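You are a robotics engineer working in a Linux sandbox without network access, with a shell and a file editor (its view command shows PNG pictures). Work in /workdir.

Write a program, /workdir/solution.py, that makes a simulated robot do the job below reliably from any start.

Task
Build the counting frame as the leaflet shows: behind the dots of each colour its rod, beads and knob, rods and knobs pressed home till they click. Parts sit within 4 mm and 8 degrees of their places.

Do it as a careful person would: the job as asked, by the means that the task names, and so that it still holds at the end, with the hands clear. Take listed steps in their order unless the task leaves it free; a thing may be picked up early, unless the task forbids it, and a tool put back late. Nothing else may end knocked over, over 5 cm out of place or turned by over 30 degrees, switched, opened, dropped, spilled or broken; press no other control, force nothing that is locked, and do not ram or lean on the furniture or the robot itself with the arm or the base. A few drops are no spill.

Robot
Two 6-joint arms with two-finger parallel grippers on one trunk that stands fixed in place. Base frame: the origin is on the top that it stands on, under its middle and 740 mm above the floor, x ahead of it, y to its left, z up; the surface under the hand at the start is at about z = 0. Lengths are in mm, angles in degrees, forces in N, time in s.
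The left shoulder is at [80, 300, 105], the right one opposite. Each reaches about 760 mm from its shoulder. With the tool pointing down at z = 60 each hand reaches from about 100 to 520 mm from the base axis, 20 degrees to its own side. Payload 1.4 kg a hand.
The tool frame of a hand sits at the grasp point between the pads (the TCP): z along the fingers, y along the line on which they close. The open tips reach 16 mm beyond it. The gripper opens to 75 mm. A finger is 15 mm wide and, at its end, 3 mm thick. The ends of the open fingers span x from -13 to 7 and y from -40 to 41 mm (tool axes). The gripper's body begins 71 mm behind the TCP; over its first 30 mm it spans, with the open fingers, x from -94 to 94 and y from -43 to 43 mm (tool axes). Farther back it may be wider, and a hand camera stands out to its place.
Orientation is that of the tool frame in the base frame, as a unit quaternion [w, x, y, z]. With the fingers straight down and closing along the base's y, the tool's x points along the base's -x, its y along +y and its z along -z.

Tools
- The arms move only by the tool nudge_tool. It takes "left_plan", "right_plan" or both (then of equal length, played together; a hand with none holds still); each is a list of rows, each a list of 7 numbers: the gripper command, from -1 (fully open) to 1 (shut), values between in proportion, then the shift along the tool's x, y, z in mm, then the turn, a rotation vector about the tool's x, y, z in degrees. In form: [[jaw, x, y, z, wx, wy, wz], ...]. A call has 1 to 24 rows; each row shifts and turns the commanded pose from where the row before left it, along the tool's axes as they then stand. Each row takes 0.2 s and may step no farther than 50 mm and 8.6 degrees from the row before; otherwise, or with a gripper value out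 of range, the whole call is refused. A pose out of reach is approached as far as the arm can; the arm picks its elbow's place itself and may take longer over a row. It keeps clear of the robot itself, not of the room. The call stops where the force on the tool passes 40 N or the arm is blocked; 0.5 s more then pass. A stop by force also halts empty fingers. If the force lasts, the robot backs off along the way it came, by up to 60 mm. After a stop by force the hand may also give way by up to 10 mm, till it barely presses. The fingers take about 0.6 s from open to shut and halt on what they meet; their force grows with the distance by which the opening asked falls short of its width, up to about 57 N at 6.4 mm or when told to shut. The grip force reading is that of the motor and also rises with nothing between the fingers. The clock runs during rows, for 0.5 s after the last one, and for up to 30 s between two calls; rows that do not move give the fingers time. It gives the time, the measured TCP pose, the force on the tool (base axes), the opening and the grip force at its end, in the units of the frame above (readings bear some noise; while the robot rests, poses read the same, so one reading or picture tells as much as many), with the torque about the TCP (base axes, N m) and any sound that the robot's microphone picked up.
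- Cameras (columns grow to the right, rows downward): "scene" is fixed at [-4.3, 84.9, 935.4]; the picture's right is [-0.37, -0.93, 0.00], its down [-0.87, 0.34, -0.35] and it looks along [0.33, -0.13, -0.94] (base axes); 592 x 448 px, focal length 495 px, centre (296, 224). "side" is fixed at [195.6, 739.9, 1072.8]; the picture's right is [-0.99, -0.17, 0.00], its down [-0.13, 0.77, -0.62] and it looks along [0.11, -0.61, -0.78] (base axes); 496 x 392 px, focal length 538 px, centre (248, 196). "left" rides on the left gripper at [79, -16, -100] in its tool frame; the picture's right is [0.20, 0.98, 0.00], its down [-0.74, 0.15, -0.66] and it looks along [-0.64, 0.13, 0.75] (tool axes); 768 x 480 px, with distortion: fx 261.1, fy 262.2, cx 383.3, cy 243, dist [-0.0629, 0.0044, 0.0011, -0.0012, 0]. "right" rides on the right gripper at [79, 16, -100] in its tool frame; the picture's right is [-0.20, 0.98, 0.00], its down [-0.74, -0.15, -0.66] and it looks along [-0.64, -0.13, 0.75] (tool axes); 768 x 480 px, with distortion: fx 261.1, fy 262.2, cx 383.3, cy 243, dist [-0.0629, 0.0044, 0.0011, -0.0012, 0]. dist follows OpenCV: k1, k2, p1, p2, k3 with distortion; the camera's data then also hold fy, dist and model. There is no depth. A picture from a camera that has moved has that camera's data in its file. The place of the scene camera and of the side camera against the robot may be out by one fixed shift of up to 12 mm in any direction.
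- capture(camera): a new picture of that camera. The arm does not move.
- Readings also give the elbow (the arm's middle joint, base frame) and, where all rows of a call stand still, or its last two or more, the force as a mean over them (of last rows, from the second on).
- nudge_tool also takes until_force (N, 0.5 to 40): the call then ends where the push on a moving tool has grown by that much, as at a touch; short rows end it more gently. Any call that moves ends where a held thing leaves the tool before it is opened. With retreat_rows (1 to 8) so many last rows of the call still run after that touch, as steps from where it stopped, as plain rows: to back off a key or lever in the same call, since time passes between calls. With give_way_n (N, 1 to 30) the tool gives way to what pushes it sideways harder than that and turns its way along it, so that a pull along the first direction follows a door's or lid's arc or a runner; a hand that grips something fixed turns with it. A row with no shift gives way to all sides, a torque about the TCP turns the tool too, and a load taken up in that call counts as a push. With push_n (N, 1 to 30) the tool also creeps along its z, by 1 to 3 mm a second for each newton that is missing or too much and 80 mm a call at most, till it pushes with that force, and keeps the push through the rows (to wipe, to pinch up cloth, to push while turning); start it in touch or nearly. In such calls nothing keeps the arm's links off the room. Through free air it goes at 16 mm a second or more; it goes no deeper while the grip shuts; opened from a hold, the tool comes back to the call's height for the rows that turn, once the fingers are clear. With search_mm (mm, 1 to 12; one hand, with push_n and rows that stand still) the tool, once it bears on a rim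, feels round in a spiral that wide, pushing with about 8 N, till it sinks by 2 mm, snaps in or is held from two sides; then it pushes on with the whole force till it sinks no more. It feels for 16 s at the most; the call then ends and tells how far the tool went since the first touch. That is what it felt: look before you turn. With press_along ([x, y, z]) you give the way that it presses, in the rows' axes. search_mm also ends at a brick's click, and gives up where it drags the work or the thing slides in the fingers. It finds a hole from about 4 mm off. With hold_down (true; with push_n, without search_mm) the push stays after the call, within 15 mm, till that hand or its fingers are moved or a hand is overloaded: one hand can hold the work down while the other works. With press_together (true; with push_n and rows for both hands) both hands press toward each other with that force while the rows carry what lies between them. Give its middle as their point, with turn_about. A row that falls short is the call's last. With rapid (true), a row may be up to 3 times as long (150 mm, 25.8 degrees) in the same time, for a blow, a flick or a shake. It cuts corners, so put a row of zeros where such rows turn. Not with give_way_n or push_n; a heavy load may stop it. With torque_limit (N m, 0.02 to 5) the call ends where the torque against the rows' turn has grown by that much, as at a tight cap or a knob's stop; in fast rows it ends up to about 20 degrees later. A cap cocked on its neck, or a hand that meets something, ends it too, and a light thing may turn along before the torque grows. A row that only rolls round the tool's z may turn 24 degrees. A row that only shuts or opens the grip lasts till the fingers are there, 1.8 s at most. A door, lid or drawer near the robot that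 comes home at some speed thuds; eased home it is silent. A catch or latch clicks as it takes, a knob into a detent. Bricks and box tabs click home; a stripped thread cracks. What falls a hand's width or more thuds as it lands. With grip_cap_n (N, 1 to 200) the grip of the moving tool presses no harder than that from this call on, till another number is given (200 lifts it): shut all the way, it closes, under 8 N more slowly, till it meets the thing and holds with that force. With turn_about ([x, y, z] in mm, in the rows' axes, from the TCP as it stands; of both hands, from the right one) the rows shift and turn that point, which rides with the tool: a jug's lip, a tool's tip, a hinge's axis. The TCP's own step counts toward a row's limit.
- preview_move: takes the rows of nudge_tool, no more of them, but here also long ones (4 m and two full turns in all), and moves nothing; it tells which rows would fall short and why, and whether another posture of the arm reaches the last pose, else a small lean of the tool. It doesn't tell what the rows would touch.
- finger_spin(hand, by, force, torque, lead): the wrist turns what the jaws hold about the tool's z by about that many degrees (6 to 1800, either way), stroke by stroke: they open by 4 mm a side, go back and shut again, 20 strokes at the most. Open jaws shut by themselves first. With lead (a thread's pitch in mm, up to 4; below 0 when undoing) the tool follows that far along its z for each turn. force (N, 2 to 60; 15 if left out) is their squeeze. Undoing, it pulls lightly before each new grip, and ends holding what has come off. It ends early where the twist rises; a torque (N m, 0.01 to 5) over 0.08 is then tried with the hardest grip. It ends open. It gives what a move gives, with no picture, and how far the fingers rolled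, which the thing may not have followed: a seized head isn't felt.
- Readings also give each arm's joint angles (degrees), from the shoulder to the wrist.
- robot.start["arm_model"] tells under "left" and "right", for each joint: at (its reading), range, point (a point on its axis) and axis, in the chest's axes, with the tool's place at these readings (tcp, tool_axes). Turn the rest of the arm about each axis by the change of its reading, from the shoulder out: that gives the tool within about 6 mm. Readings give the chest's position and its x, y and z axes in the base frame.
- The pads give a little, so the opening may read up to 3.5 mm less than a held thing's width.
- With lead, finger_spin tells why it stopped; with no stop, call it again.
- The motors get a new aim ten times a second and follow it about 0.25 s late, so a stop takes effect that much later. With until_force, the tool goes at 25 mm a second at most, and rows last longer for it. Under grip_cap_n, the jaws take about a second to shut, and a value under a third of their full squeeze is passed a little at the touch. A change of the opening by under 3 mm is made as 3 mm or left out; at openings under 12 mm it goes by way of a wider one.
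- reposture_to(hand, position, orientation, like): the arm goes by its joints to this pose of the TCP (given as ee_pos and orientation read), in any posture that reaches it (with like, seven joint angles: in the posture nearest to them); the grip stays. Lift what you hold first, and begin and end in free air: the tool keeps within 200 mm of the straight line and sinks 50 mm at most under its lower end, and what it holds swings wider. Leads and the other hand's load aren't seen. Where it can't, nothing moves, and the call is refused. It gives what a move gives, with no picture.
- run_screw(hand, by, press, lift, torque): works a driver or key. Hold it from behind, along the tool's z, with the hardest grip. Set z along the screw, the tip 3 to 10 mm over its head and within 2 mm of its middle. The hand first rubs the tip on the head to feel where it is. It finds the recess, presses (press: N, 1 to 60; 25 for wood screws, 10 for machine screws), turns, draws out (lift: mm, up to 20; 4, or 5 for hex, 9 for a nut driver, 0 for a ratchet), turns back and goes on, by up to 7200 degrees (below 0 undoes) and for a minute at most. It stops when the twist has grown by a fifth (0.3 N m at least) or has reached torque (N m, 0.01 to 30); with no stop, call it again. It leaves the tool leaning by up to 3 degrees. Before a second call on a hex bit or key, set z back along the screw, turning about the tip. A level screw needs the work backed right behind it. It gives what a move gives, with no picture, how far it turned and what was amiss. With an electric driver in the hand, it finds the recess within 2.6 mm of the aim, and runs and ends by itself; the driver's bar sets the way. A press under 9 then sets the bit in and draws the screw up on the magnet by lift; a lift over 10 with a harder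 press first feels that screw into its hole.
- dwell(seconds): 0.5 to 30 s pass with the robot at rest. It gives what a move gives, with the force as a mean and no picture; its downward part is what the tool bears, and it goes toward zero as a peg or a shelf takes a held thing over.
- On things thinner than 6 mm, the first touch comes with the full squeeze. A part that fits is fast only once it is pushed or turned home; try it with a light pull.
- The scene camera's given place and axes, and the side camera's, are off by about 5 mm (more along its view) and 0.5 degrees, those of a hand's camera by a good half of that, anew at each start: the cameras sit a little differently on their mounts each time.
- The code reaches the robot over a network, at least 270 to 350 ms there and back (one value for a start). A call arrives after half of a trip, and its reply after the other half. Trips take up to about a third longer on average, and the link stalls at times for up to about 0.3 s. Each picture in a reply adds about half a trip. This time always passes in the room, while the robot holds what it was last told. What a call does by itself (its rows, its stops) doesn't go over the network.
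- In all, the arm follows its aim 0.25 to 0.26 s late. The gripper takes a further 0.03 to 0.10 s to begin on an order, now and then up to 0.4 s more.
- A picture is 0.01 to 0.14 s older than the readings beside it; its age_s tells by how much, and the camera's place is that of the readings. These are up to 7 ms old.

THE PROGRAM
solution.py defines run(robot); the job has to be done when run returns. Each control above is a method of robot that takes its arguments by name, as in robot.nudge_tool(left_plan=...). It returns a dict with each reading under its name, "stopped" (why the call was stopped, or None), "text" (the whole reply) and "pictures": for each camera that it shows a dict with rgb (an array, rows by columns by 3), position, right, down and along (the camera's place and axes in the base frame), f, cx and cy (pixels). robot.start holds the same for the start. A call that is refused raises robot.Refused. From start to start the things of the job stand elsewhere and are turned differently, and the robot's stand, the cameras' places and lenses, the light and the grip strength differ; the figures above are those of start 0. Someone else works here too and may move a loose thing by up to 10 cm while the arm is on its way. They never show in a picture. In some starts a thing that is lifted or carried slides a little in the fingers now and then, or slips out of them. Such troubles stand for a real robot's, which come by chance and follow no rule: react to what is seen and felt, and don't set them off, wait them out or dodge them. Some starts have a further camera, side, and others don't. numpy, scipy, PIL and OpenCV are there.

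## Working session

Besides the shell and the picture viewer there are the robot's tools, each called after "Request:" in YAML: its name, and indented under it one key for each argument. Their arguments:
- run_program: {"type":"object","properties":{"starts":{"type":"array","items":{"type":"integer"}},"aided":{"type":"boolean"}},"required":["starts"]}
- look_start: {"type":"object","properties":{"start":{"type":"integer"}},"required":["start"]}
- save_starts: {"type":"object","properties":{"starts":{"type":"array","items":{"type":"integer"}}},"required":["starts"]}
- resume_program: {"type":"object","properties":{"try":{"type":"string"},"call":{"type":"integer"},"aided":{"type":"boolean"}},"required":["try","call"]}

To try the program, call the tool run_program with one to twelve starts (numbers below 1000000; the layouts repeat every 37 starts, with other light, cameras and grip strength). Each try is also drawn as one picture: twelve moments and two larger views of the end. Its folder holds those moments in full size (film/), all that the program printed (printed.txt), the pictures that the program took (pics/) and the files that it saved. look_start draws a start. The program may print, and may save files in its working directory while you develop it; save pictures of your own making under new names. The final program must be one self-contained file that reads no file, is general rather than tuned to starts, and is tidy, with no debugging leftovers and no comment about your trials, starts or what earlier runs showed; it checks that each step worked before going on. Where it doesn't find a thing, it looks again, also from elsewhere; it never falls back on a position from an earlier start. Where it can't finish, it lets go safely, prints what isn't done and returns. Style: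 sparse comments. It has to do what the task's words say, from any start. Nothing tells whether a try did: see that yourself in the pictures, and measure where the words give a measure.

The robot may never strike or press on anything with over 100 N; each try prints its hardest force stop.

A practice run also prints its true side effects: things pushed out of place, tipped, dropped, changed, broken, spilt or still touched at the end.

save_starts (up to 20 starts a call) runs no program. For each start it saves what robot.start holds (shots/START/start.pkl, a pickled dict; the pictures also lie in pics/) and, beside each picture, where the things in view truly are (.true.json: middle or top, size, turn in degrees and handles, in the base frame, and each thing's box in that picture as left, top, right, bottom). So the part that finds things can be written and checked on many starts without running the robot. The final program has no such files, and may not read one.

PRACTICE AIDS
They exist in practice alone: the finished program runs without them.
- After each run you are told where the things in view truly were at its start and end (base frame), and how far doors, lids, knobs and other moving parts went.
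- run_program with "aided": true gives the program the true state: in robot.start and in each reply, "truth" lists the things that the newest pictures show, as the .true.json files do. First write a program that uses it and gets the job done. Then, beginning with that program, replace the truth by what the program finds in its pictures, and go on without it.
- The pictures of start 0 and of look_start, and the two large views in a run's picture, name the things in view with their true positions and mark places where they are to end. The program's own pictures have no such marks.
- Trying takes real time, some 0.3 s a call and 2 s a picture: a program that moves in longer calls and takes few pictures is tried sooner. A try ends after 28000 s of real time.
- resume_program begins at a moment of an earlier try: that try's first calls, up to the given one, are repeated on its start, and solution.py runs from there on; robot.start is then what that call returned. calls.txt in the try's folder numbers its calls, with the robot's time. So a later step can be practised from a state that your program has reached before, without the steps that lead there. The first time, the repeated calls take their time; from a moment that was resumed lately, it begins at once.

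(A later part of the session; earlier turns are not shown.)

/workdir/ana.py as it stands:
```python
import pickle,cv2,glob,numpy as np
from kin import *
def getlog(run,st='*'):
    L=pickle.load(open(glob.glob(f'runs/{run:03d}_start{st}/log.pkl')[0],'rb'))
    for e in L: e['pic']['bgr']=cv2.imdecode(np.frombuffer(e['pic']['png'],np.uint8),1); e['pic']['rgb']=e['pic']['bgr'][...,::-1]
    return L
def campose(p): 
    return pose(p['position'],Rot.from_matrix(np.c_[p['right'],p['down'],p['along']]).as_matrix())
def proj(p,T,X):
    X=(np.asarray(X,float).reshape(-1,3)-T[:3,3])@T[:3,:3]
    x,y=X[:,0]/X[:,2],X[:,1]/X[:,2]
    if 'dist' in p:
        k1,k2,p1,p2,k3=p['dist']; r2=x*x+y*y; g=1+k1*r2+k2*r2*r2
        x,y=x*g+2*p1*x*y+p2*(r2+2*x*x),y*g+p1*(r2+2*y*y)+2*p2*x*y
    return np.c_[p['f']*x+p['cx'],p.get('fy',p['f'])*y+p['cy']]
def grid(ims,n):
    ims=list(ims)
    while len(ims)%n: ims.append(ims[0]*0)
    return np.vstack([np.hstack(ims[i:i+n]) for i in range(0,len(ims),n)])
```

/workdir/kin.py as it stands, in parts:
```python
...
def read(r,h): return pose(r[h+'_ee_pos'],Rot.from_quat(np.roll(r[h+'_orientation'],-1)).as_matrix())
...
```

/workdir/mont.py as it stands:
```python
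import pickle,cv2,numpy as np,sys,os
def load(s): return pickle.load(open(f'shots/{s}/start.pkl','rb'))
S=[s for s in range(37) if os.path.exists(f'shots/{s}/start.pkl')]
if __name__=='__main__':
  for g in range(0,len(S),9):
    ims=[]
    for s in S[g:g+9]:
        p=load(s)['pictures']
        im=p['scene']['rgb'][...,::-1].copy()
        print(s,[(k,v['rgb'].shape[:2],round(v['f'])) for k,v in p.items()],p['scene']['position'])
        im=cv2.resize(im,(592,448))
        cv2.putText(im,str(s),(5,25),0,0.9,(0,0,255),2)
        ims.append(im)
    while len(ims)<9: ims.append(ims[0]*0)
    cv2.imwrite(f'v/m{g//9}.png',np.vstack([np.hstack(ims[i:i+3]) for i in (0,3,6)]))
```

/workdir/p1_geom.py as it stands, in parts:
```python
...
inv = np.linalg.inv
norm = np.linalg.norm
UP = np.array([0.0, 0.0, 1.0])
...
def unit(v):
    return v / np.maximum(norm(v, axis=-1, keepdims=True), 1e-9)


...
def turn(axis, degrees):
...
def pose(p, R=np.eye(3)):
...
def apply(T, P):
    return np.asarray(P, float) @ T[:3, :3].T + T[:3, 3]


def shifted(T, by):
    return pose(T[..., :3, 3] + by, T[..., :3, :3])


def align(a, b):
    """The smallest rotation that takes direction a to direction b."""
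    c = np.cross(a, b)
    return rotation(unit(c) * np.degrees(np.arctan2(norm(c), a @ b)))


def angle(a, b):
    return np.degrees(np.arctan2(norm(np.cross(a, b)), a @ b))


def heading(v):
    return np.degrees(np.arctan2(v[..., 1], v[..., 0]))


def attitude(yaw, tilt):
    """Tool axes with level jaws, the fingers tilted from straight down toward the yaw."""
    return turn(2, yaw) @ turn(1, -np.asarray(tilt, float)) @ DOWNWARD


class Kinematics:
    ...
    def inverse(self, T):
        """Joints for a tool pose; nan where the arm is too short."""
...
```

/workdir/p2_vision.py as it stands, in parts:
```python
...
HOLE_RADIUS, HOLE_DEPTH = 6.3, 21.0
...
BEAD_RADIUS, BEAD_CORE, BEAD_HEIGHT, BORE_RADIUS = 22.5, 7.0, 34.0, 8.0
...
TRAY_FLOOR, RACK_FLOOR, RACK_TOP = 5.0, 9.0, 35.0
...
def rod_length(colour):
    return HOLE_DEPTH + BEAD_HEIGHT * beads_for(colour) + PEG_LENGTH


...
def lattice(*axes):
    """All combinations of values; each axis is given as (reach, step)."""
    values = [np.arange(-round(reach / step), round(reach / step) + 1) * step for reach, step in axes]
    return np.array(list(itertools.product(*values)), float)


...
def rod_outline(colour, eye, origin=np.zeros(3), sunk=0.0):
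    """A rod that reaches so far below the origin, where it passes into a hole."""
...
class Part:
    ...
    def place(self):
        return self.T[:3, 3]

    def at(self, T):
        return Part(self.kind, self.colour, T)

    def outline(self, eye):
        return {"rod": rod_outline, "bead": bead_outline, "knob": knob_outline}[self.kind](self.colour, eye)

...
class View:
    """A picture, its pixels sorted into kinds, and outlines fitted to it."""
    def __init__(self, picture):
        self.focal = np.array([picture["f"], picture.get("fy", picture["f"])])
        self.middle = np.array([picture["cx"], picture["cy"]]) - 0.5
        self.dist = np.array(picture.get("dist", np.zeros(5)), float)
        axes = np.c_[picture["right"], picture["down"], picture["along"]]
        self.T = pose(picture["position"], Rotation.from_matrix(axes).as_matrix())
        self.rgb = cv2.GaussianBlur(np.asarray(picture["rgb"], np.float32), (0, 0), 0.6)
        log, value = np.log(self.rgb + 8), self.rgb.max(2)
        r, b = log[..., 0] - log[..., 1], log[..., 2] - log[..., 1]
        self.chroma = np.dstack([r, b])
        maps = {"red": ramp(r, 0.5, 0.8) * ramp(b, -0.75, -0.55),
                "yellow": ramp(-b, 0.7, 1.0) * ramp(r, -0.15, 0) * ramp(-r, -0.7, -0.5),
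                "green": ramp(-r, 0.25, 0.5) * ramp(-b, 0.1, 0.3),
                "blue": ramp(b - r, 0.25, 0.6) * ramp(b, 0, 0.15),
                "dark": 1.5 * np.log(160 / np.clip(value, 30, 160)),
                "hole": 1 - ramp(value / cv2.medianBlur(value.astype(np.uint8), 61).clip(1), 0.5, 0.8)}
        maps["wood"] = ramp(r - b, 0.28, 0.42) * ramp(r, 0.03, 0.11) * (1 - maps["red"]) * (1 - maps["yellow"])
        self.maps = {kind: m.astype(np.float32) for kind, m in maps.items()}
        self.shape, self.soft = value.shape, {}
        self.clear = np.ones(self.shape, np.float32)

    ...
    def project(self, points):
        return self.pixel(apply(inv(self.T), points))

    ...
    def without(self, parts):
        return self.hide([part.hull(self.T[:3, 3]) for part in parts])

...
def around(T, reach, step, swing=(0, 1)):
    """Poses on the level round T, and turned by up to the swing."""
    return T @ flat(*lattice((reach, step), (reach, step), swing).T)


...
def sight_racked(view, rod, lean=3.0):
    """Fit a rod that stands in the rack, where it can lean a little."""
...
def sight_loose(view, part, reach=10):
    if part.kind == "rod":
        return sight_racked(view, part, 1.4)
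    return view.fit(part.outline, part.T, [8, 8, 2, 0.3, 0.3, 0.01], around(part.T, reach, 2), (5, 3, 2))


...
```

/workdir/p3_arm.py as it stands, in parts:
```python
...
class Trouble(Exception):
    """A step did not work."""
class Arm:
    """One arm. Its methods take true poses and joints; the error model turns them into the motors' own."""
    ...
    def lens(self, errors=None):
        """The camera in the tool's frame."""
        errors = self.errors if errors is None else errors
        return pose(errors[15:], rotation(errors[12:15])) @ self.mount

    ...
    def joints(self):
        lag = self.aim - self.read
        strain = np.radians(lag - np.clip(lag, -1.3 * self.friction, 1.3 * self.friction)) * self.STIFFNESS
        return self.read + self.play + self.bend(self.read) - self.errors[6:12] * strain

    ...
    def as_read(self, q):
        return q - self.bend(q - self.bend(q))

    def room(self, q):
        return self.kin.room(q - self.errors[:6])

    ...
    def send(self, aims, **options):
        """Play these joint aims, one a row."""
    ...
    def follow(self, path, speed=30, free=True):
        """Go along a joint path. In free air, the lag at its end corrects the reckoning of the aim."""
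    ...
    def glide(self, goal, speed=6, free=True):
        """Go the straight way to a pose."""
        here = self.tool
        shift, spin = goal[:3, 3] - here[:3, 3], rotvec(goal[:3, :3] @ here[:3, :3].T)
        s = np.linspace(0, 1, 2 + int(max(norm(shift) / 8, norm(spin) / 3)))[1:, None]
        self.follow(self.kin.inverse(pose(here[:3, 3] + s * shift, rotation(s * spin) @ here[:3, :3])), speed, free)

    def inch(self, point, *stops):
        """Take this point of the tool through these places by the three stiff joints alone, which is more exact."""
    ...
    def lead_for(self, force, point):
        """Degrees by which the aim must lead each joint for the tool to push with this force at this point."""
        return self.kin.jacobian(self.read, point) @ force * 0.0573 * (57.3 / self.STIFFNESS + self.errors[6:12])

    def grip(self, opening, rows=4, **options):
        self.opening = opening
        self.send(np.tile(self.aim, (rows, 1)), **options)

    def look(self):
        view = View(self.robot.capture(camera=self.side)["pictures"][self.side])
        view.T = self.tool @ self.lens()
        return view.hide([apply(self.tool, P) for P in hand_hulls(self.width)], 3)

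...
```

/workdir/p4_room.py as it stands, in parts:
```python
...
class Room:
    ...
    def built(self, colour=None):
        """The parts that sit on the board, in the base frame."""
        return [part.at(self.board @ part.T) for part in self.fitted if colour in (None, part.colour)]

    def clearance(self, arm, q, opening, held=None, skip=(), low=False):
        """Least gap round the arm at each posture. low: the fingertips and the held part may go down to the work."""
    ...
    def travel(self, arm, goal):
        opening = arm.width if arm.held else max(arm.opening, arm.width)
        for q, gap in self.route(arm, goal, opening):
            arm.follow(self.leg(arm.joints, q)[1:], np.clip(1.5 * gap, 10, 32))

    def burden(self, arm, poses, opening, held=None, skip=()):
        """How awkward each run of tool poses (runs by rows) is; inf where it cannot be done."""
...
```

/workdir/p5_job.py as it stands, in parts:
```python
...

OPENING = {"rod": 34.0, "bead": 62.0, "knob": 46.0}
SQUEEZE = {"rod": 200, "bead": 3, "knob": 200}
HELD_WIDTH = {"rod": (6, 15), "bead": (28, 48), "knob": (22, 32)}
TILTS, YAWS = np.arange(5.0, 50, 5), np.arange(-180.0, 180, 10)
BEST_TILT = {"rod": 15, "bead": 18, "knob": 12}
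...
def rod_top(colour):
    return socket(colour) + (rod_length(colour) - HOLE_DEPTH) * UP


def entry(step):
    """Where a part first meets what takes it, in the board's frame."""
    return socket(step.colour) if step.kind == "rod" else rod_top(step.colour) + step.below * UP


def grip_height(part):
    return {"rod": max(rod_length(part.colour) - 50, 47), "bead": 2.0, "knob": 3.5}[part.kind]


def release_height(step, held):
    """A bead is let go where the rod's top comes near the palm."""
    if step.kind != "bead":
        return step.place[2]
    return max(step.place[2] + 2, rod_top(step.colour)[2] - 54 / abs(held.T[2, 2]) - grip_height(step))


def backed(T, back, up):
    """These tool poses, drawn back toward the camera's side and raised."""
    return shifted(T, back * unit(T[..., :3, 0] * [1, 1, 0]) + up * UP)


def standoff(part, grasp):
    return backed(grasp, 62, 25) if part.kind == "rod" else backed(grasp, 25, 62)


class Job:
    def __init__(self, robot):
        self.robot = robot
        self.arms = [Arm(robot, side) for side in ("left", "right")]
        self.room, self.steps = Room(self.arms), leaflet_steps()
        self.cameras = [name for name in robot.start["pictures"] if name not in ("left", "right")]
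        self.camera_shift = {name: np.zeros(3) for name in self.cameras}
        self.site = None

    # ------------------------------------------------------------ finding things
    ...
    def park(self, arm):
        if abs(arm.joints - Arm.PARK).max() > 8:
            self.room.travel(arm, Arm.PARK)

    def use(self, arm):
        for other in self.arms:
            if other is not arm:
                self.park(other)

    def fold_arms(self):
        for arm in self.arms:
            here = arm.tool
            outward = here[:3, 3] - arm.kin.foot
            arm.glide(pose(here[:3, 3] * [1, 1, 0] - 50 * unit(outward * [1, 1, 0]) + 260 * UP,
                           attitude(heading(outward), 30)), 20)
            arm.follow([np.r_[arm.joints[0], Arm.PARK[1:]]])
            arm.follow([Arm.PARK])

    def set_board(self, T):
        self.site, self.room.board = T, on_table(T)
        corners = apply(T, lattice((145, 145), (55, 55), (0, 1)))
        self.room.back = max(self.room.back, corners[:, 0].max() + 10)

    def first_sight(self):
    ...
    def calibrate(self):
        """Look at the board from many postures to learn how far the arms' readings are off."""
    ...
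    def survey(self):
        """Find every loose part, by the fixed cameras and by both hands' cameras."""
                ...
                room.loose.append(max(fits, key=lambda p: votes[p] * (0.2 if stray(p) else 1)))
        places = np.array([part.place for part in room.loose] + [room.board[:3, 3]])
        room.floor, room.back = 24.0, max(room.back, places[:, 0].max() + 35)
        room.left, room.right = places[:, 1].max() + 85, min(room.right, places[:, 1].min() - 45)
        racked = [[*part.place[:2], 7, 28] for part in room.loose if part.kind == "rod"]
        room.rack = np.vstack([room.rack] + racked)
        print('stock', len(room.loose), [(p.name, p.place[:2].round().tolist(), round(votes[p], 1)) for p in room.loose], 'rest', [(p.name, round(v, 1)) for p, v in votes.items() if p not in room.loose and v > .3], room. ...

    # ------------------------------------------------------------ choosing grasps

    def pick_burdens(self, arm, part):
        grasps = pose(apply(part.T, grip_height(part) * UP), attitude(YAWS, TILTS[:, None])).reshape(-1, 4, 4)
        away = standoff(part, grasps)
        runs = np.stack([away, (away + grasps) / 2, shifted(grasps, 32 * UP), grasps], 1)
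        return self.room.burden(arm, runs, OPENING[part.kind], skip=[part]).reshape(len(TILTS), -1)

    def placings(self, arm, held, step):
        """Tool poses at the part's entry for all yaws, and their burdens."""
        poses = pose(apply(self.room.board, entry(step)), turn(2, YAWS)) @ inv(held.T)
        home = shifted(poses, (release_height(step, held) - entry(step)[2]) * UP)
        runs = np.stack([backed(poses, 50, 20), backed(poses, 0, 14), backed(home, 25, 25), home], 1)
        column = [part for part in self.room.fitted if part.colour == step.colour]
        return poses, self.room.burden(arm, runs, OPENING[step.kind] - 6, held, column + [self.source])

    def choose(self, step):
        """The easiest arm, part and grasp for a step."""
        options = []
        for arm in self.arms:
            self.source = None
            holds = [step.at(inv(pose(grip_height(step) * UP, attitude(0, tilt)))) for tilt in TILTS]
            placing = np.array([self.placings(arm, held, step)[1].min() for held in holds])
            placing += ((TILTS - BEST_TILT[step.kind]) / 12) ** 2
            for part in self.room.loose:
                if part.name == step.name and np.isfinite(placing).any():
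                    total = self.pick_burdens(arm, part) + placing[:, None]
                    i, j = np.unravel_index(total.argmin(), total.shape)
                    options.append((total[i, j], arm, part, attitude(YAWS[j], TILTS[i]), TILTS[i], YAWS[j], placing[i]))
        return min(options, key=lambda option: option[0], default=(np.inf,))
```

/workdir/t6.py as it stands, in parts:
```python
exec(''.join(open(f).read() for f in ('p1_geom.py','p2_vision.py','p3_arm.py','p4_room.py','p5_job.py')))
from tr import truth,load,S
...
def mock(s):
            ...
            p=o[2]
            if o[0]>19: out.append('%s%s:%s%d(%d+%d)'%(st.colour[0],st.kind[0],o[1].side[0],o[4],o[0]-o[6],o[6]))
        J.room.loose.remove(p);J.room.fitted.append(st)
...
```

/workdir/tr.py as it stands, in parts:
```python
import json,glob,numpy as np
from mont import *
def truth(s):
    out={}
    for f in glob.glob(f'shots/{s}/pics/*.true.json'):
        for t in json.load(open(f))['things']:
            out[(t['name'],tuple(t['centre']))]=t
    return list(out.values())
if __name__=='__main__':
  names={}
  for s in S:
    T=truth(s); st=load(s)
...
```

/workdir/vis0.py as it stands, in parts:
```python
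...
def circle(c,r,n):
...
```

```bash
cd /workdir && python3 -c "
from mont import *
from ana import grid
print([(s,np.round(load(s)['pictures']['scene']['position']).astype(int).tolist()) for s in S if load(s)['pictures']['scene']['position'][2]<880 or abs(load(s)['pictures']['scene']['position'][1])>150 or load(s)['pictures']['scene']['position'][0]>150])
P=np.array([load(s)['pictures']['side']['position'] for s in S]);print(P.min(0),P.max(0))
lo=sorted(S,key=lambda s:load(s)['pictures']['scene']['position'][2])[:2]+sorted(S,key=lambda s:load(s)['pictures']['scene']['position'][1])[:1];print(lo)
cv2.imwrite('v/a.png',grid([cv2.resize(load(s)['pictures'][c]['rgb'][...,::-1],(420,330)) for c in ('side','scene') for s in lo],3))"
cat > t7.py <<'E'
exec(open('t6.py').read().split("if __name__")[0]);np.set_printoptions(precision=0,suppress=True,linewidth=200)
for s,n in ((31,7),(31,10),(35,13),(15,17),(4,7),(20,4)):
    J=mock(s)
    for st in J.steps[:n]:
        o=J.choose(st);p=o[2] if len(o)>1 else [p for p in J.room.loose if p.name==st.name][0]
        J.room.loose.remove(p);J.room.fitted.append(st)
    st=J.steps[n];print(s,st.name,apply(J.room.board,st.place),heading(J.room.board[:3,0]),[p.place[:2] for p in J.room.loose if p.name==st.name])
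    for arm in J.arms:
        holds = [st.at(inv(pose(grip_height(st) * UP, attitude(0, tilt)))) for tilt in TILTS]
        print(' ',arm.side,'place',np.array([J.placings(arm, h, st)[1].min() for h in holds]),'pick',np.min([J.pick_burdens(arm,p).min(1) for p in J.room.loose if p.name==st.name],0))
E
python3 t7.py
```

```text
[(3, [230, 30, 1018]), (5, [378, -203, 1106]), (9, [468, 106, 1054]), (10, [212, -415, 1000]), (11, [-89, -29, 617]), (12, [280, -424, 1377]), (15, [152, 72, 1009]), (17, [171, 58, 1007]), (21, [6, -300, 1113]), (22, [-72, -379, 1366]), (25, [216, 22, 1018]), (27, [286, -357, 1389]), (28, [321, -329, 1059]), (30, [379, -348, 1385]), (33, [336, -172, 1118]), (34, [439, -418, 1346]), (36, [274, -372, 1036])]
[-651.5  340.1  406.8] [ 407.9 1414.6 1460.6]
[11, 1, 12]
31 green bead [ 263. -225.   53.] -154.0 [array([336.,  69.]), array([484.,  72.]), array([ 159., -491.])]
  left place [inf inf inf inf inf inf inf 13.  9.] pick [ 2.  2.  3.  3.  5.  6.  8. 22. inf]
  right place [inf 44. 36. 39. inf inf inf inf inf] pick [ 2.  2.  3.  4.  4.  6.  8. 33. inf]
31 blue bead [ 200. -255.   53.] -154.0 [array([259., -12.]), array([338., -14.]), array([482., -10.]), array([408.,  -9.])]
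  left place [inf inf inf inf inf inf inf inf inf] pick [ 2.  2.  2.  3.  4.  6.  8. 21. inf]
  right place [inf inf inf inf inf inf inf inf inf] pick [ 2.  2.  2.  3.  4.  6.  8. 32. inf]
35 blue bead [ 430. -112.  155.] -63.0 [array([471., 216.])]
  left place [inf inf inf inf inf inf inf inf  0.] pick [15.  2.  2.  3.  4.  6.  8. 25. inf]
  right place [inf inf inf inf  0.  0.  0.  0.  0.] pick [inf inf inf inf inf inf inf inf inf]
15 blue knob [ 141. -127.  187.] -172.0 [array([ 388., -351.])]
  left place [inf inf inf inf  1.  0.  0.  0.  0.] pick [inf inf inf inf inf inf inf inf inf]
  right place [inf inf inf inf inf inf inf inf inf] pick [ 2.  3.  3.  4.  6.  7.  9. 28. inf]
4 green bead [ 331. -237.   53.] -175.0 [array([305.,  43.]), array([451.,  68.]), array([ 231., -499.])]
  left place [inf inf inf inf inf inf inf inf inf] pick [ 2.  2.  2.  3.  5.  6.  8. 22. inf]
  right place [inf 34. 31. 31. 31. 30. 31. 31. 31.] pick [ 2.  2.  2.  3.  4.  6.  8. 29. inf]
20 red bead [ 410. -120.   53.] 132.0 [array([397., 280.])]
  left place [inf inf inf inf inf 33. 32. 35. inf] pick [ 2.  2.  2.  3.  4.  6.  8. 24. inf]
  right place [5. 4. 7. 7. 4. 2. 2. 2. 1.] pick [inf inf inf inf inf inf inf inf inf]
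```

View /workdir/v/a.png

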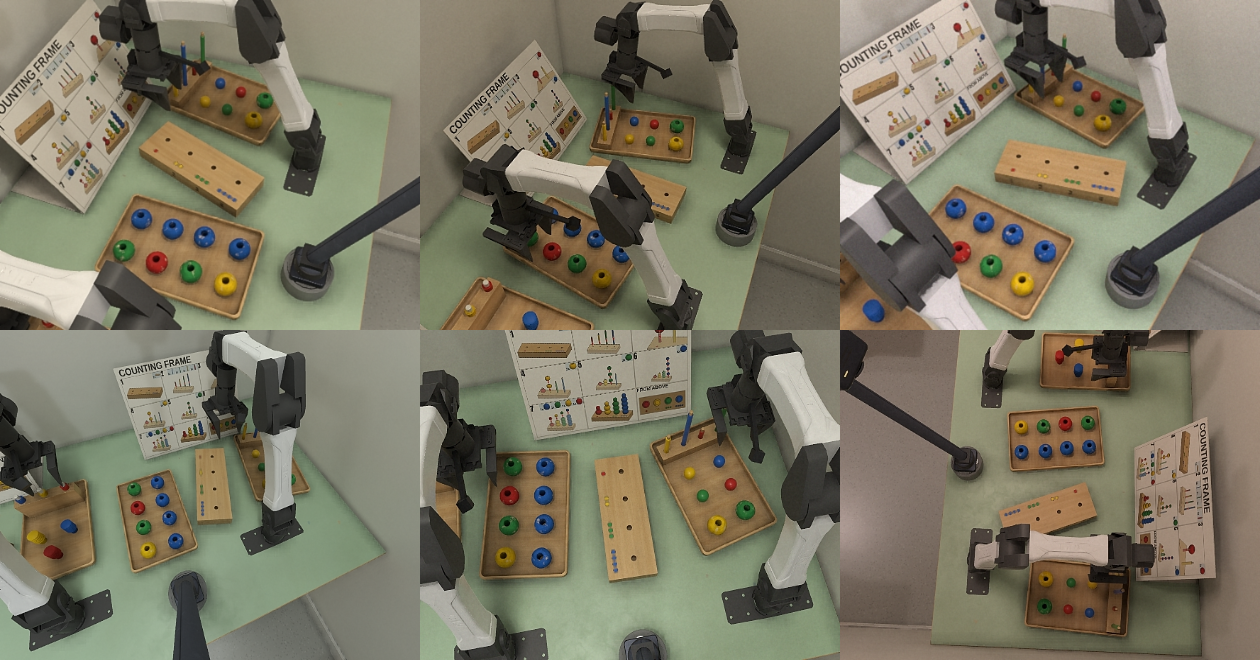

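```bash
cd /workdir && cat > t7.py <<'E'
exec(open('t6.py').read().split("if __name__")[0]);np.set_printoptions(precision=0,suppress=True,linewidth=200)
for s,n,ai in ((31,10,1),(31,10,0),(31,0,1),(20,4,0),(15,17,1)):
    J=mock(s);J.room.fitted=J.steps[:n];J.room.loose=[]
    st=J.steps[n];arm=J.arms[ai];print(s,st.name,arm.side,apply(J.room.board,st.place))
    for tilt in (15,25,30,35,40,50):
        held=st.at(inv(pose(grip_height(st) * UP, attitude(0, tilt))))
        poses = pose(apply(J.room.board, entry(st)), turn(2, YAWS)) @ inv(held.T)
        home = shifted(poses, (release_height(st, held) - entry(st)[2]) * UP)
        runs = np.stack([backed(poses, 50, 20), backed(poses, 0, 14), backed(home, 25, 25), home], 1)
        q=arm.kin.inverse(runs);rm=arm.room(q);o=[]
        for i in np.where(rm[:,1:].min(1)>0)[0]:
            g=J.room.clearance(arm,np.nan_to_num(q[i]),56,held,[p for p in J.room.fitted if p.colour==st.colour],True)
            o.append((min(g[1:].min(),rm[i,1:].min()),YAWS[i],rm[i],g,q[i,1]))
        for x in sorted(o,key=lambda x:-x[0])[:1]: print('  ',tilt,*x[1:])
E
python3 t7.py
```

```text
31 blue bead right [ 200. -255.   53.]
   25 0.0 [-6.  4. 12. 21.] [58. 51. 26. 14.] [ 22. -34. 107.  84.  -9. -20.]
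   30 0.0 [-5.  7. 14. 24.] [63. 54. 22. 11.] [ 25. -38. 109.  81. -12. -22.]
   35 -10.0 [-13.   6.  11.  23.] [73. 70. 39. 20.] [ 34. -39. 111.  82. -24. -38.]
   40 -10.0 [-18.   7.  10.  24.] [66. 67. 30. 12.] [ 40. -42. 113.  81. -30. -43.]
   50 -10.0 [-33.   5.   3.  24.] [42. 59. 16.  6.] [ 56. -46. 117.  83. -44. -55.]
31 blue bead left [ 200. -255.   53.]
   50 -60.0 [40. 18. 58. 54.] [39. 20. 20. 11.] [-79.  41.  40.  51.  15.  13.]
31 blue rod right [ 200. -255.   15.]
   15 10.0 [ 0.  8.  7. 15.] [13. 25. 16. 12.] [ 18. -30. 116.  80.  -2.  -8.]
   25 0.0 [ 2. 13. 10. 19.] [39. 36. 31. 18.] [ 22. -39. 120.  75.  -9. -20.]
   30 0.0 [ 2. 15. 12. 22.] [39. 32. 28. 16.] [ 25. -43. 123.  73. -12. -22.]
   35 0.0 [ 1. 17. 13. 23.] [39. 29. 27. 12.] [ 29. -47. 125.  71. -16. -25.]
   40 -10.0 [-10.  15.   6.  21.] [43. 45. 43. 22.] [ 40. -48. 126.  73. -30. -43.]
   50 0.0 [-25.  21.   5.  25.] [ 26.  10.   8. -11.] [ 48. -59. 133.  67. -35. -35.]
20 red bead left [ 410. -120.   53.]
   30 -30.0 [32.  9. 37. 32.] [-1. 34. 14. 16.] [-52.  53.  31.  67.  11.  19.]
   35 -30.0 [41. 28. 47. 43.] [-1. 30. 11.  9.] [-53.  44.  50.  53.  13.  19.]
   40 -40.0 [54. 43. 60. 55.] [-6.  5. 10.  3.] [-52.  36.  65.  39.   8.   9.]
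   50 -110.0 [16. 15. 29. 33.] [25. 23. 13.  3.] [-40.  53.  37.  67. -46. -60.]
15 blue knob right [ 141. -127.  187.]
   15 60.0 [-3.  3.  1.  8.] [-2. 35. 15. 27.] [ 65. -17.  97.  85.  -1.  -5.]
   25 100.0 [-3.  6.  3. 11.] [14. 15. 10.  7.] [ 59. -23. 102.  82.  16.  38.]
   30 100.0 [-2.  8.  4. 14.] [16.  7.  6. -1.] [ 56. -27. 105.  80.  21.  40.]
   35 110.0 [-8.  6.  0. 11.] [38. 14. 22.  7.] [ 49. -26. 105.  82.  30.  56.]
   40 100.0 [-4. 13.  6. 18.] [32. -2.  9. -8.] [ 47. -33. 110.  75.  31.  45.]
   50 100.0 [-9. 16.  5. 21.] [58.  2. 26. -3.] [ 38. -37. 116.  72.  43.  51.]
```

```bash
cd /workdir && python3 - <<'E'
s=open('p5_job.py').read()
s=s[:s.index("    # ------------------------------------------------------------ choosing grasps")]
s=s.replace('''def standoff(part, grasp):
    return backed(grasp, 62, 25) if part.kind == "rod" else backed(grasp, 25, 62)


''','''def grasp_of(part, yaw, tilt):
    return pose(apply(part.T, grip_height(part) * UP), attitude(yaw, tilt))


''')
s=s.replace('''OPENING = {"rod": 34.0, "bead": 62.0, "knob": 46.0}
''','''OPENING = {"rod": 34.0, "bead": 62.0, "knob": 46.0}
RELEASE = {"rod": 30.0, "bead": 54.0, "knob": 40.0}
''')
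s=s.replace("        self.site = None\n","        self.site, self.vacant = None, []\n")
s+='''    # ------------------------------------------------------------ choosing grasps

    def pick_burdens(self, arm, part):
        """For each tilt and yaw of the hand."""
        grasps = grasp_of(part, YAWS, TILTS[:, None]).reshape(-1, 4, 4)
        away = backed(grasps, 45, 25) if part.kind == "rod" else backed(grasps, 10, 50)
        runs = np.stack([away, shifted(grasps, 30 * UP), grasps], 1)
        return self.room.burden(arm, runs, OPENING[part.kind], skip=[part]).reshape(len(TILTS), -1)

    def placing(self, arm, held, step):
        """The easiest way to fit a held part: burden, tool pose at the entry, and how far to go down from there."""
        poses = pose(apply(self.room.board, entry(step)), turn(2, YAWS)) @ inv(held.T)
        column = [part for part in self.room.fitted if part.colour == step.colour]
        full, ways = entry(step)[2] - release_height(step, held), []
        for depth in [full] + [full - less for less in (12, 24, 36) if step.kind == "bead" and full - less > 22]:
            runs = np.stack([shifted(poses, z * UP) for z in (16, -depth / 2, -depth)], 1)
            burdens = self.room.burden(arm, runs, RELEASE[step.kind], held, column) + (full - depth) / 4
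            ways.append((burdens.min(), poses[burdens.argmin()], depth))
            if burdens.min() < 8:
                break
        return min(ways, key=lambda way: way[0])

    def choose(self, step):
        """The easiest grasp for a step: burden, arm, part, attitude, and a spot to pass it by, if that is easier."""
        def best(arm, part, onward, via=None):
            total = self.pick_burdens(arm, part) + onward[:, None]
            i, j = np.unravel_index(total.argmin(), total.shape)
            return total[i, j], arm, part, attitude(YAWS[j], TILTS[i]), via

        holds = [step.at(inv(grasp_of(step.at(np.eye(4)), 0, tilt))) for tilt in TILTS]
        placing = {arm: np.array([self.placing(arm, held, step)[0] for held in holds])
                   + ((TILTS - BEST_TILT[step.kind]) / 12) ** 2 for arm in self.arms}
        parts = [part for part in self.room.loose if part.name == step.name]
        options = [best(arm, part, placing[arm]) for arm in self.arms for part in parts]
        if options and step.kind != "rod" and min(option[0] for option in options) > 25:
            spots = [step.at(pose([*xy, TRAY_FLOOR + step.below])) for xy in self.vacant
                     if all(norm(part.place[:2] - xy) > 60 for part in self.room.loose)]
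            for spot, arm in itertools.product(spots, self.arms):
                onward = min(best(second, spot, placing[second])[0] for second in self.arms) + 12
                options += [best(arm, part, onward + self.pick_burdens(arm, spot).min(1), spot) for part in parts]
        return min(options, key=lambda option: option[0], default=(np.inf,))
'''
open('p5_job.py','w').write(s)
s=open('t6.py').read()
s=s.replace("out.append('%s%s:%s%d(%d+%d)'%(st.colour[0],st.kind[0],o[1].side[0],o[4],o[0]-o[6],o[6]))","out.append('%s%s:%s%d(%d)%s'%(st.colour[0],st.kind[0],o[1].side[0],round(angle(o[3][:,2],-UP)),o[0],'via' if o[4] else ''))")
s=s.replace("J.room.fitted.append(st)","J.room.fitted.append(st);J.vacant+=[p.place[:2]]*(p.kind=='bead')")
open('t6.py','w').write(s)
E
export OMP_NUM_THREADS=1; time (python3 t6.py 0 > o0.txt 2>&1 & python3 t6.py 1 > o1.txt 2>&1; wait); cat o0.txt o1.txt
```

```text
14 45 gr:r45(24)
35 64 bb:l5(21)via bb:l10(20)via
13 57 bb:l5(21)via
19 53 bb:l5(20)via bb:l10(20)via
real	3m11.079s
user	5m28.738s
sys	0m31.674s
```

```bash
cd /workdir && grep -E '^(IN|--)' runs/017*/printed.txt | head -14; echo; cat runs/015*/printed.txt | cut -c1-170 | tail -24
```

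```text
--  [-4.01 -2.87  2.4 ] [-0.28  0.6  -2.19] [-0.33  0.65 -2.13] 4.2
--  [-3.49 -3.45  0.16] [-0.09  1.08 -2.29] [ 0.21  1.31 -2.39] 6.8
--  [4.06 4.49 4.39] [-0.    0.83 -1.5 ] [ 0.15  0.92 -1.48] 6.4
--  [3.37 2.39 4.18] [ 0.18  0.49 -1.48] [ 0.25  0.71 -1.54] 6.6
--  [4.41 4.45 4.21] [ 1.3   0.75 -1.15] [ 1.39  0.9  -1.13] 5.8
--  [4.61 4.2  3.36] [-0.    0.32 -1.54] [ 0.11  0.57 -1.6 ] 6.2
--  [3.26 4.06 4.03] [ 1.15  1.04 -1.38] [ 1.17  1.31 -1.57] 7.4
--  [4.21 5.28 3.67] [ 0.53  1.55 -1.19] [ 0.7   1.8  -1.35] 6.0
--  [3.   4.25 3.23] [-0.28  0.1  -1.68] [-0.08  0.32 -1.97] 7.3
--  [5.22 3.96 5.1 ] [-0.73 -0.17 -1.92] [-0.53 -0.13 -1.88] 6.0
--  [2.96 2.98 4.04] [-0.19 -1.41 -1.69] [-0.15 -1.19 -1.51] 5.8
--  [3.75 3.92 3.11] [ 0.63  1.21 -1.84] [ 0.86  1.22 -1.92] 5.8
--  [3.64 4.11 5.01] [ 1.75  1.64 -1.69] [ 1.84  1.82 -1.69] 6.7
--  [ 0.98 -0.23  3.76] [ 1.17  2.25 -3.15] [ 1.98  2.45 -4.16] 3.5

2 --  [3.34 2.83 3.9 ] [2.01 4.55 0.17] [5.02 8.57 0.45] 5.3
0 IN  [-1.48 -1.28  5.54] [ 0.89  0.45 -0.43] [ 0.76  1.21 -8.38] 2.4
1 IN  [-0.72 -2.22  3.47] [ 2.    2.48 -1.64] [ 1.91  1.79 -5.55] 1.0
z p [251.81 -55.72 151.82] F [1.9 1.4 2.1] w 10.7 g 56.6 lag [ 0.19 -0.39  1.03 -0.71  0.21  0.15]  
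[ 1.6   2.06 -8.37]
z p [252.5  -54.99 148.34] F [ 1.4 -0.6  3.8] w 10.7 g 57.2 lag [ 0.13  0.57  1.06 -0.46 -0.07 -0.17]  
[  2.51   3.14 -11.67]
z p [254.03 -53.76 146.18] F [-0.8  1.6  4.2] w 10.7 g 56.9 lag [-0.33  0.48  1.15 -0.08  0.56  0.44]  
[  4.08   5.24 -13.57]
press4 p [254.36 -53.99 144.58] F [-0.3  0.6  6.5] w 10.7 g 56.3 lag [0.01 1.22 2.36 2.89 0.26 0.06]  
[  4.38   5.75 -14.28]
press8 p [255.   -53.97 142.67] F [ 1.2  1.2 11.7] w 10.7 g 57.5 lag [-0.02  2.02  3.37  6.15  0.53 -0.  ]  
[  4.91   6.46 -15.52]
press12 p [257.66 -52.08 140.63] F [ 1.6  2.3 13.6] w 10.7 g 56.7 lag [ 0.17  2.56  4.34 10.2   0.67 -0.19]  ['heard: snap']
[  9.8   11.97 -15.86]
press16 p [257.46 -53.05 136.78] F [ 2.9  2.6 16.5] w 10.7 g 57.1 lag [ 0.04  3.34  5.18 13.52  0.94 -0.3 ]  
[  5.04   9.68 -22.38]
press20 p [257.61 -54.66 134.33] F [ 1.3  3.1 19.7] w 10.7 g 57.0 lag [ 0.3   4.14  6.22 16.21  1.21 -0.48]  
[  5.26   9.6  -25.29]
press25 p [257.33 -55.34 133.61] F [ 3.6  3.2 27.1] w 10.7 g 56.9 lag [ 0.31  5.23  7.87 19.4   1.49 -0.58]  
[  4.71   9.54 -25.81]
press30 p [257.67 -56.11 132.68] F [ 3.1  3.9 31.7] w 10.7 g 57.2 lag [ 0.37  6.19  9.59 22.65  1.88 -0.58]  
[  4.97   9.85 -26.61]
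open p [253.86 -55.58 138.64] F [-1.8 -1.7 -2.8] w 35.5 g 0.1 lag [ 0.35  0.29 -0.14  0.76 -0.31  0.28]  
```

```bash
cd /workdir && cat > p6_work.py <<'E'

    # ------------------------------------------------------------ looking closely

    def sight_part(self, arm, part, reach):
        """Bring a loose part's place up to date by the hand's camera."""
        view = arm.look()
        fit = sight_racked(view, part) if part.kind == "rod" else sight_loose(view, part, reach)
        LOG(view, 'part %s %.2f %.2f' % (part.name, fit.share, fit.shown), (part, fit))  #DBG
        if fit.share < 0.55 or fit.shown < 0.3:
            self.room.loose.remove(part)
            raise Trouble("the %s is not where it was" % part.name)
        print('  seen', fit.T[:3, 3] - part.place, round(fit.share, 2), round(fit.shown, 2), fit.T[:2, 2] * 57 if part.kind == 'rod' else '')  #DBG
        part.T = fit.T if part.kind == "rod" else pose(fit.T[:3, 3])

    def sight_held(self, arm, view):
        """Bring the held part's place in the hand up to date."""
        held, tool = arm.held, arm.tool
        foot = pose(-inv(held.T)[2, 3] * UP) if held.kind == "rod" else np.eye(4)
        T = tool @ held.T @ inv(foot)
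        if held.kind == "rod":
            G = lattice((4, 2), (10, 2), (9, 1))
            guesses = T @ pose(np.c_[G[:, 0], 0 * G[:, 0], G[:, 1]], turn(1, G[:, 2]))
            fit = view.fit(lambda eye: rod_outline(held.colour, eye, foot[:3, 3]), T, [1, 0.7, 1.5, 1, 4, 0.01], guesses)
        else:
            squash = np.array([1, min((arm.width + 2) / (2 * held.radius), 1) if held.kind == "bead" else 1, 1])
            fit = view.fit(lambda eye: [(kind, P * squash, N) for kind, P, N in held.outline(eye)], T,
                           [2, 1, 2, 0.01, 0.01, 0.01], T @ pose(lattice((8, 2), (0, 1), (8, 2))))
        LOG(view, 'held %s %.2f %.2f' % (held.name, fit.share, fit.shown), (held, fit))  #DBG
        if fit.share < 0.3:
            raise Trouble("the %s does not sit in the hand as it should" % held.name)
        held.T = inv(tool) @ fit.T @ foot

    def sight_board(self, view, reach=0):
        view = view.without(self.room.built())
        fit = view.fit(self.board_outline, self.site, [4, 4, 2, 0.5, 0.5, 1.5],
                       around(self.site, reach, 2.5, (2, 1)) if reach else None)
        if fit.found > 40 and fit.share > 0.4:
            self.set_board(fit.T)
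        return fit

    def sight_entry(self, arm, step, reach=0):
        """Where the held part has to come down, seen in the same picture as the part itself."""
        view = arm.look()
        self.sight_held(arm, view)
        view = view.without([arm.load])
        fit = self.sight_board(view, reach)
        if step.kind == "rod":
            if fit.found < 40 or fit.share < 0.4:
                raise Trouble("the board is not where it was")
            return apply(self.site, entry(step))
        top = self.site @ pose(rod_top(step.colour))
        bare = rod_length(step.colour) - HOLE_DEPTH - BEAD_HEIGHT * (len(self.room.built(step.colour)) - 1)
        bare = min(bare, 70)
        peg = view.fit(lambda eye: rod_outline(step.colour, eye, -bare * UP, rod_length(step.colour) - bare)[:-1], top,
                       [3, 3, 0.4, 0.3, 0.3, 0.01], around(top, reach or 2, 1.5))
        print('  peg', peg.T[:3, 3] - top[:3, 3], peg.found, peg.seen, 'board', fit.found, fit.seen)  #DBG
        if reach and (peg.found < 6 or peg.share < 0.4) and (fit.found < 40 or fit.share < 0.4):
            raise Trouble("the %s rod is not where it was" % step.colour)
        return (peg.T if peg.found >= 6 and peg.share > 0.4 else top)[:3, 3] + step.below * UP

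    # ------------------------------------------------------------ handling

    def approach(self, arm, goal, standoffs, skip):
        """Travel to the first easy one of these standoffs (back, up) from a pose."""
        runs = np.array([[backed(goal, back * s, up * (0.6 + 0.4 * s)) for s in (0.3, 0.65, 1)] for back, up in standoffs])
        burdens = self.room.burden(arm, runs, arm.opening if arm.held is None else arm.width, arm.held, skip)
        if np.isinf(burdens).all():
            raise Trouble("no room to approach")
        self.room.travel(arm, arm.kin.inverse(runs[np.argmin(burdens + 3 * np.arange(len(runs))), -1]))

    def pick(self, arm, part, R):
        def grasp():
            return pose(apply(part.T, grip_height(part) * UP), R)

        self.use(arm)
        arm.opening = OPENING[part.kind]
        self.approach(arm, grasp(), [(65, 30), (45, 25)] if part.kind == "rod" else [(25, 70), (10, 50)], [part])
        self.sight_part(arm, part, 16)
        arm.glide(backed(grasp(), 28, 8) if part.kind == "rod" else backed(grasp(), 4, 28), 10)
        self.sight_part(arm, part, 4)
        arm.glide(grasp())
        for _ in range(3):
            if part.kind != "rod":
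                self.sight_part(arm, part, 2)
            miss = apply(inv(arm.tool), grasp()[:3, 3])
            if norm(miss / [2.0, 0.8, 2.0]) < 1:
                break
            arm.inch(np.zeros(3), grasp()[:3, 3])
        before = inv(arm.tool) @ part.T
        arm.grip(0, 8, grip_cap_n=SQUEEZE[part.kind])
        say(arm, 'shut %s' % before[:3, 3])  #DBG
        if not HELD_WIDTH[part.kind][0] < arm.width < HELD_WIDTH[part.kind][1]:
            raise Trouble("the fingers missed the %s" % part.name)
        axis = unit(before[:3, 2] * [1, 0, 1])
        origin = apply(before, grip_height(part) * UP) * [1, 0, 1] - grip_height(part) * axis
        arm.held = part.at(pose(origin, np.c_[np.cross([0, 1, 0], axis), [0, 1, 0], axis]))
        self.room.loose.remove(part)
        if part.kind == "bead":
            self.vacant.append(part.place[:2])
        arm.glide(shifted(arm.tool, 32 * part.T[:3, 2]), 5, False)
        self.sight_held(arm, arm.look())
        print('  held', arm.held.place - origin, angle(axis, arm.held.T[:3, 2]))  #DBG

    def let_go(self, arm):
        kind, arm.held = arm.held.kind, None
        arm.grip(RELEASE[kind], 5)

    def set_down(self, arm, spot):
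        poses = pose(spot.place, turn(2, YAWS)) @ inv(arm.held.T)
        runs = np.stack([backed(poses, 10, 50), poses], 1)
        goal = poses[self.room.burden(arm, runs, RELEASE[spot.kind], arm.held).argmin()]
        self.approach(arm, goal, [(10, 50)], [])
        arm.glide(shifted(goal, -UP), 4, False)
        self.let_go(arm)
        self.room.loose.append(spot)
        arm.glide(backed(goal, 10, 50))

    def hover(self, arm, step, goal, height):
        """Bring the held part upright over its entry, which is returned."""
        target = self.sight_entry(arm, step, 12)
        for z in (height + 8, height):
            upright = align(goal[:3, :3] @ arm.held.T[:3, 2], self.site[:3, 2]) @ goal[:3, :3]
            arm.glide(pose(target + z * UP - upright @ arm.held.place, upright), 6)
            target = self.sight_entry(arm, step)
            print('  hover', arm.load.place - target)  #DBG
        return target

    def feel_in(self, arm, step, target):
        """Touch down again and again, each time corrected by what the picture shows, till the part goes in."""
        bias = np.zeros(3)
        for attempt in range(30):
            ahead = unit((target - apply(arm.tool, arm.lens()[:3, 3])) * [1, 1, 0])
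            spot = target + (0, 1, -1, 2, -2, 0.5, -0.5, 1.5, -1.5, 3)[attempt % 10] * ahead
            arm.inch(arm.held.place, spot + bias + 3 * UP, spot + bias - 7 * UP)
            moved_by = self.sight_entry(arm, step) - target
            miss = arm.load.place - target - moved_by
            print('  tap', attempt, 'along/side/z', np.array([miss @ ahead, miss @ np.cross(UP, ahead), miss[2]]), 'aim', round((spot - target) @ ahead, 1), 'F', arm.reply[arm.side + '_force'][2], 'IN' if miss[2] < -4 else '')  #DBG
            if miss[2] < -4:
                return target + moved_by
            bias -= 0.5 * (arm.load.place - spot - moved_by) * [1, 1, 0]
            arm.inch(arm.held.place, arm.load.place + 5 * UP)
            target = self.sight_entry(arm, step)
        raise Trouble("the %s does not find its way in" % step.name)

    def press_home(self, arm, step):
        """Raise the downward push step by step till the part clicks."""
        point, rest, forces = arm.held.place, arm.aim.copy(), [0]
        try:
            for force in (5, 9, 13, 17, 22, 27, 32, 37):
                pushes = np.r_[np.linspace(forces[-1], force, 5), force, force]
                forces.append(force)
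                arm.send(rest + pushes[:, None] * arm.lead_for(-UP, point))
                say(arm, '  press %d' % force)  #DBG
                if "heard:" in arm.reply["text"] and "snap" in arm.reply["text"]:
                    return True
            return False
        finally:
            arm.send(np.linspace(arm.aim, arm.as_read(arm.joints), 6))

    def fit(self, arm, step):
        burden, goal, depth = self.placing(arm, arm.held, step)
        if np.isinf(burden):
            raise Trouble("no room to fit the %s" % step.name)
        column = [part for part in self.room.fitted if part.colour == step.colour]
        self.approach(arm, goal, [(55, 30), (30, 26), (0, 24), (0, 16)], column)
        target = self.hover(arm, step, goal, 6)
        if step.kind == "bead":
            arm.inch(arm.held.place, target + 4 * UP, target - 8 * UP)
            arm.glide(shifted(arm.tool, target - depth * UP - arm.load.place), 3, False)
            say(arm, '  down %s' % (arm.load.place - target + depth * UP))  #DBG
        else:
            target = self.feel_in(arm, step, target)
            arm.glide(shifted(arm.tool, (target[2] - depth + 4 - arm.load.place[2]) * UP), 2, False)
            if not self.press_home(arm, step):
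                raise Trouble("the %s did not click" % step.name)
            print('  home', arm.load.place - target + depth * UP)  #DBG
        self.let_go(arm)
        self.room.fitted.append(step)
        LOG(arm.look(), 'let go')  #DBG

    def do(self, step):
        for _ in range(2):
            burden, *grasp = self.choose(step)
            if np.isinf(burden):
                raise Trouble("no %s is within reach" % step.name)
            arm, part, R, via = grasp
            print('==', step.name, arm.side, 'burden %.0f tilt %.0f' % (burden, angle(R[:, 2], -UP)), 'via' if via else '', arm.reply['time_s'])  #DBG
            self.pick(arm, part, R)
            if via is None:
                return self.fit(arm, step)
            self.set_down(arm, via)

    def build(self):
        self.fold_arms()
        self.first_sight()
        self.calibrate()
        self.survey()
        for step in self.steps:
            self.do(step)
        for arm in self.arms:
            self.park(arm)


def run(robot):
    try:  #DBG
        Job(robot).build()
    finally:  #DBG
        pickle.dump(LOGS, open('log.pkl', 'wb'))  #DBG
E
cat > xd.py <<'E'
import pickle  #DBG
np.set_printoptions(precision=1, suppress=True, linewidth=200)  #DBG
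LOGS = []  #DBG
def LOG(view, tag, what=None):  #DBG
    LOGS.append(dict(tag=tag, png=cv2.imencode('.png', view.raw[..., ::-1])[1].tobytes(), T=view.T, focal=view.focal, middle=view.middle, dist=view.dist, what=what and (what[0].kind, what[0].colour, what[1].T)))  #DBG
def say(a, tag):  #DBG
    r = a.reply; ex = [l for l in r['text'].split('\n') if not l.startswith(('left_', 'right_', 'chest', 'time_s', 'left joints', 'right joints'))]  #DBG
    print(tag, 'p', a.tool[:3, 3], 'F', r[a.side + '_force'], 'w', a.width, 'g', r[a.side + '_grasp_force'], ex or '')  #DBG
E
python3 - <<'E'
s=open('/workdir/p2_vision.py').read()
s=s.replace('''        self.rgb = cv2.GaussianBlur(''','''        self.raw = picture["rgb"]  #DBG
        self.rgb = cv2.GaussianBlur(''')
open('/workdir/p2_vision.py','w').write(s)
s=open('/workdir/p5_job.py').read()
s=s.replace('''            arm.follow([np.r_[arm.joints[0], Arm.PARK[1:]]])
            arm.follow([Arm.PARK])''','''            arm.follow([np.r_[arm.joints[0], Arm.PARK[1:]]])
            arm.follow([Arm.PARK])''')
open('/workdir/p5_job.py','w').write(s)
E
cat > mk.sh <<'E'
cd /workdir; cat p1_geom.py xd.py p2_vision.py p3_arm.py p4_room.py p5_job.py p6_work.py "$@" > solution.py; python3 -c "import solution"
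E
sh mk.sh; cat > dbg.py <<'E'
exec(''.join(open(f).read() for f in ('p1_geom.py','xd.py','p2_vision.py','p3_arm.py','p4_room.py','p5_job.py','p6_work.py')))
from mont import load,S
from ana import grid
import glob,pickle
def log(run):
    L=pickle.load(open(glob.glob(f'runs/{run:03d}_start*/log.pkl')[0],'rb'))
    return L
def bgr(e): return cv2.imdecode(np.frombuffer(e['png'],np.uint8),1)
def view(e):
    T=e['T'];return View(dict(rgb=bgr(e)[...,::-1],f=e['focal'][0],fy=e['focal'][1],cx=e['middle'][0]+.5,cy=e['middle'][1]+.5,dist=e['dist'],right=T[:3,0],down=T[:3,1],along=T[:3,2],position=T[:3,3]))
def crop(e,box,k): return cv2.resize(np.ascontiguousarray(bgr(e)[box[1]:box[3],box[0]:box[2]]),None,fx=k,fy=k,interpolation=cv2.INTER_CUBIC if k>1 else cv2.INTER_AREA)
def draw(v,im,outline,T,col=(255,0,255),k=1,o=(0,0)):
    for kind,P,N in outline(apply(inv(T),v.T[:3,3])):
        if len(P):
          for u in (v.project(apply(T,P))-o+.5)*k-.5: cv2.circle(im,tuple(np.rint(u*8).astype(int).tolist()),8,col,-1,cv2.LINE_AA,3)
def sheet(L,box=None,k=.55,n=3,name='v/a.png'):
    ims=[]
    for e in L:
        im=crop(e,box,k) if box else cv2.resize(bgr(e),(int(768*k),int(480*k)),interpolation=cv2.INTER_AREA)
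        cv2.putText(im,e['tag'],(4,16),0,.5,(255,0,255),2);ims.append(im)
    cv2.imwrite(name,grid(ims,n))
E
```

```text
(no output)
```

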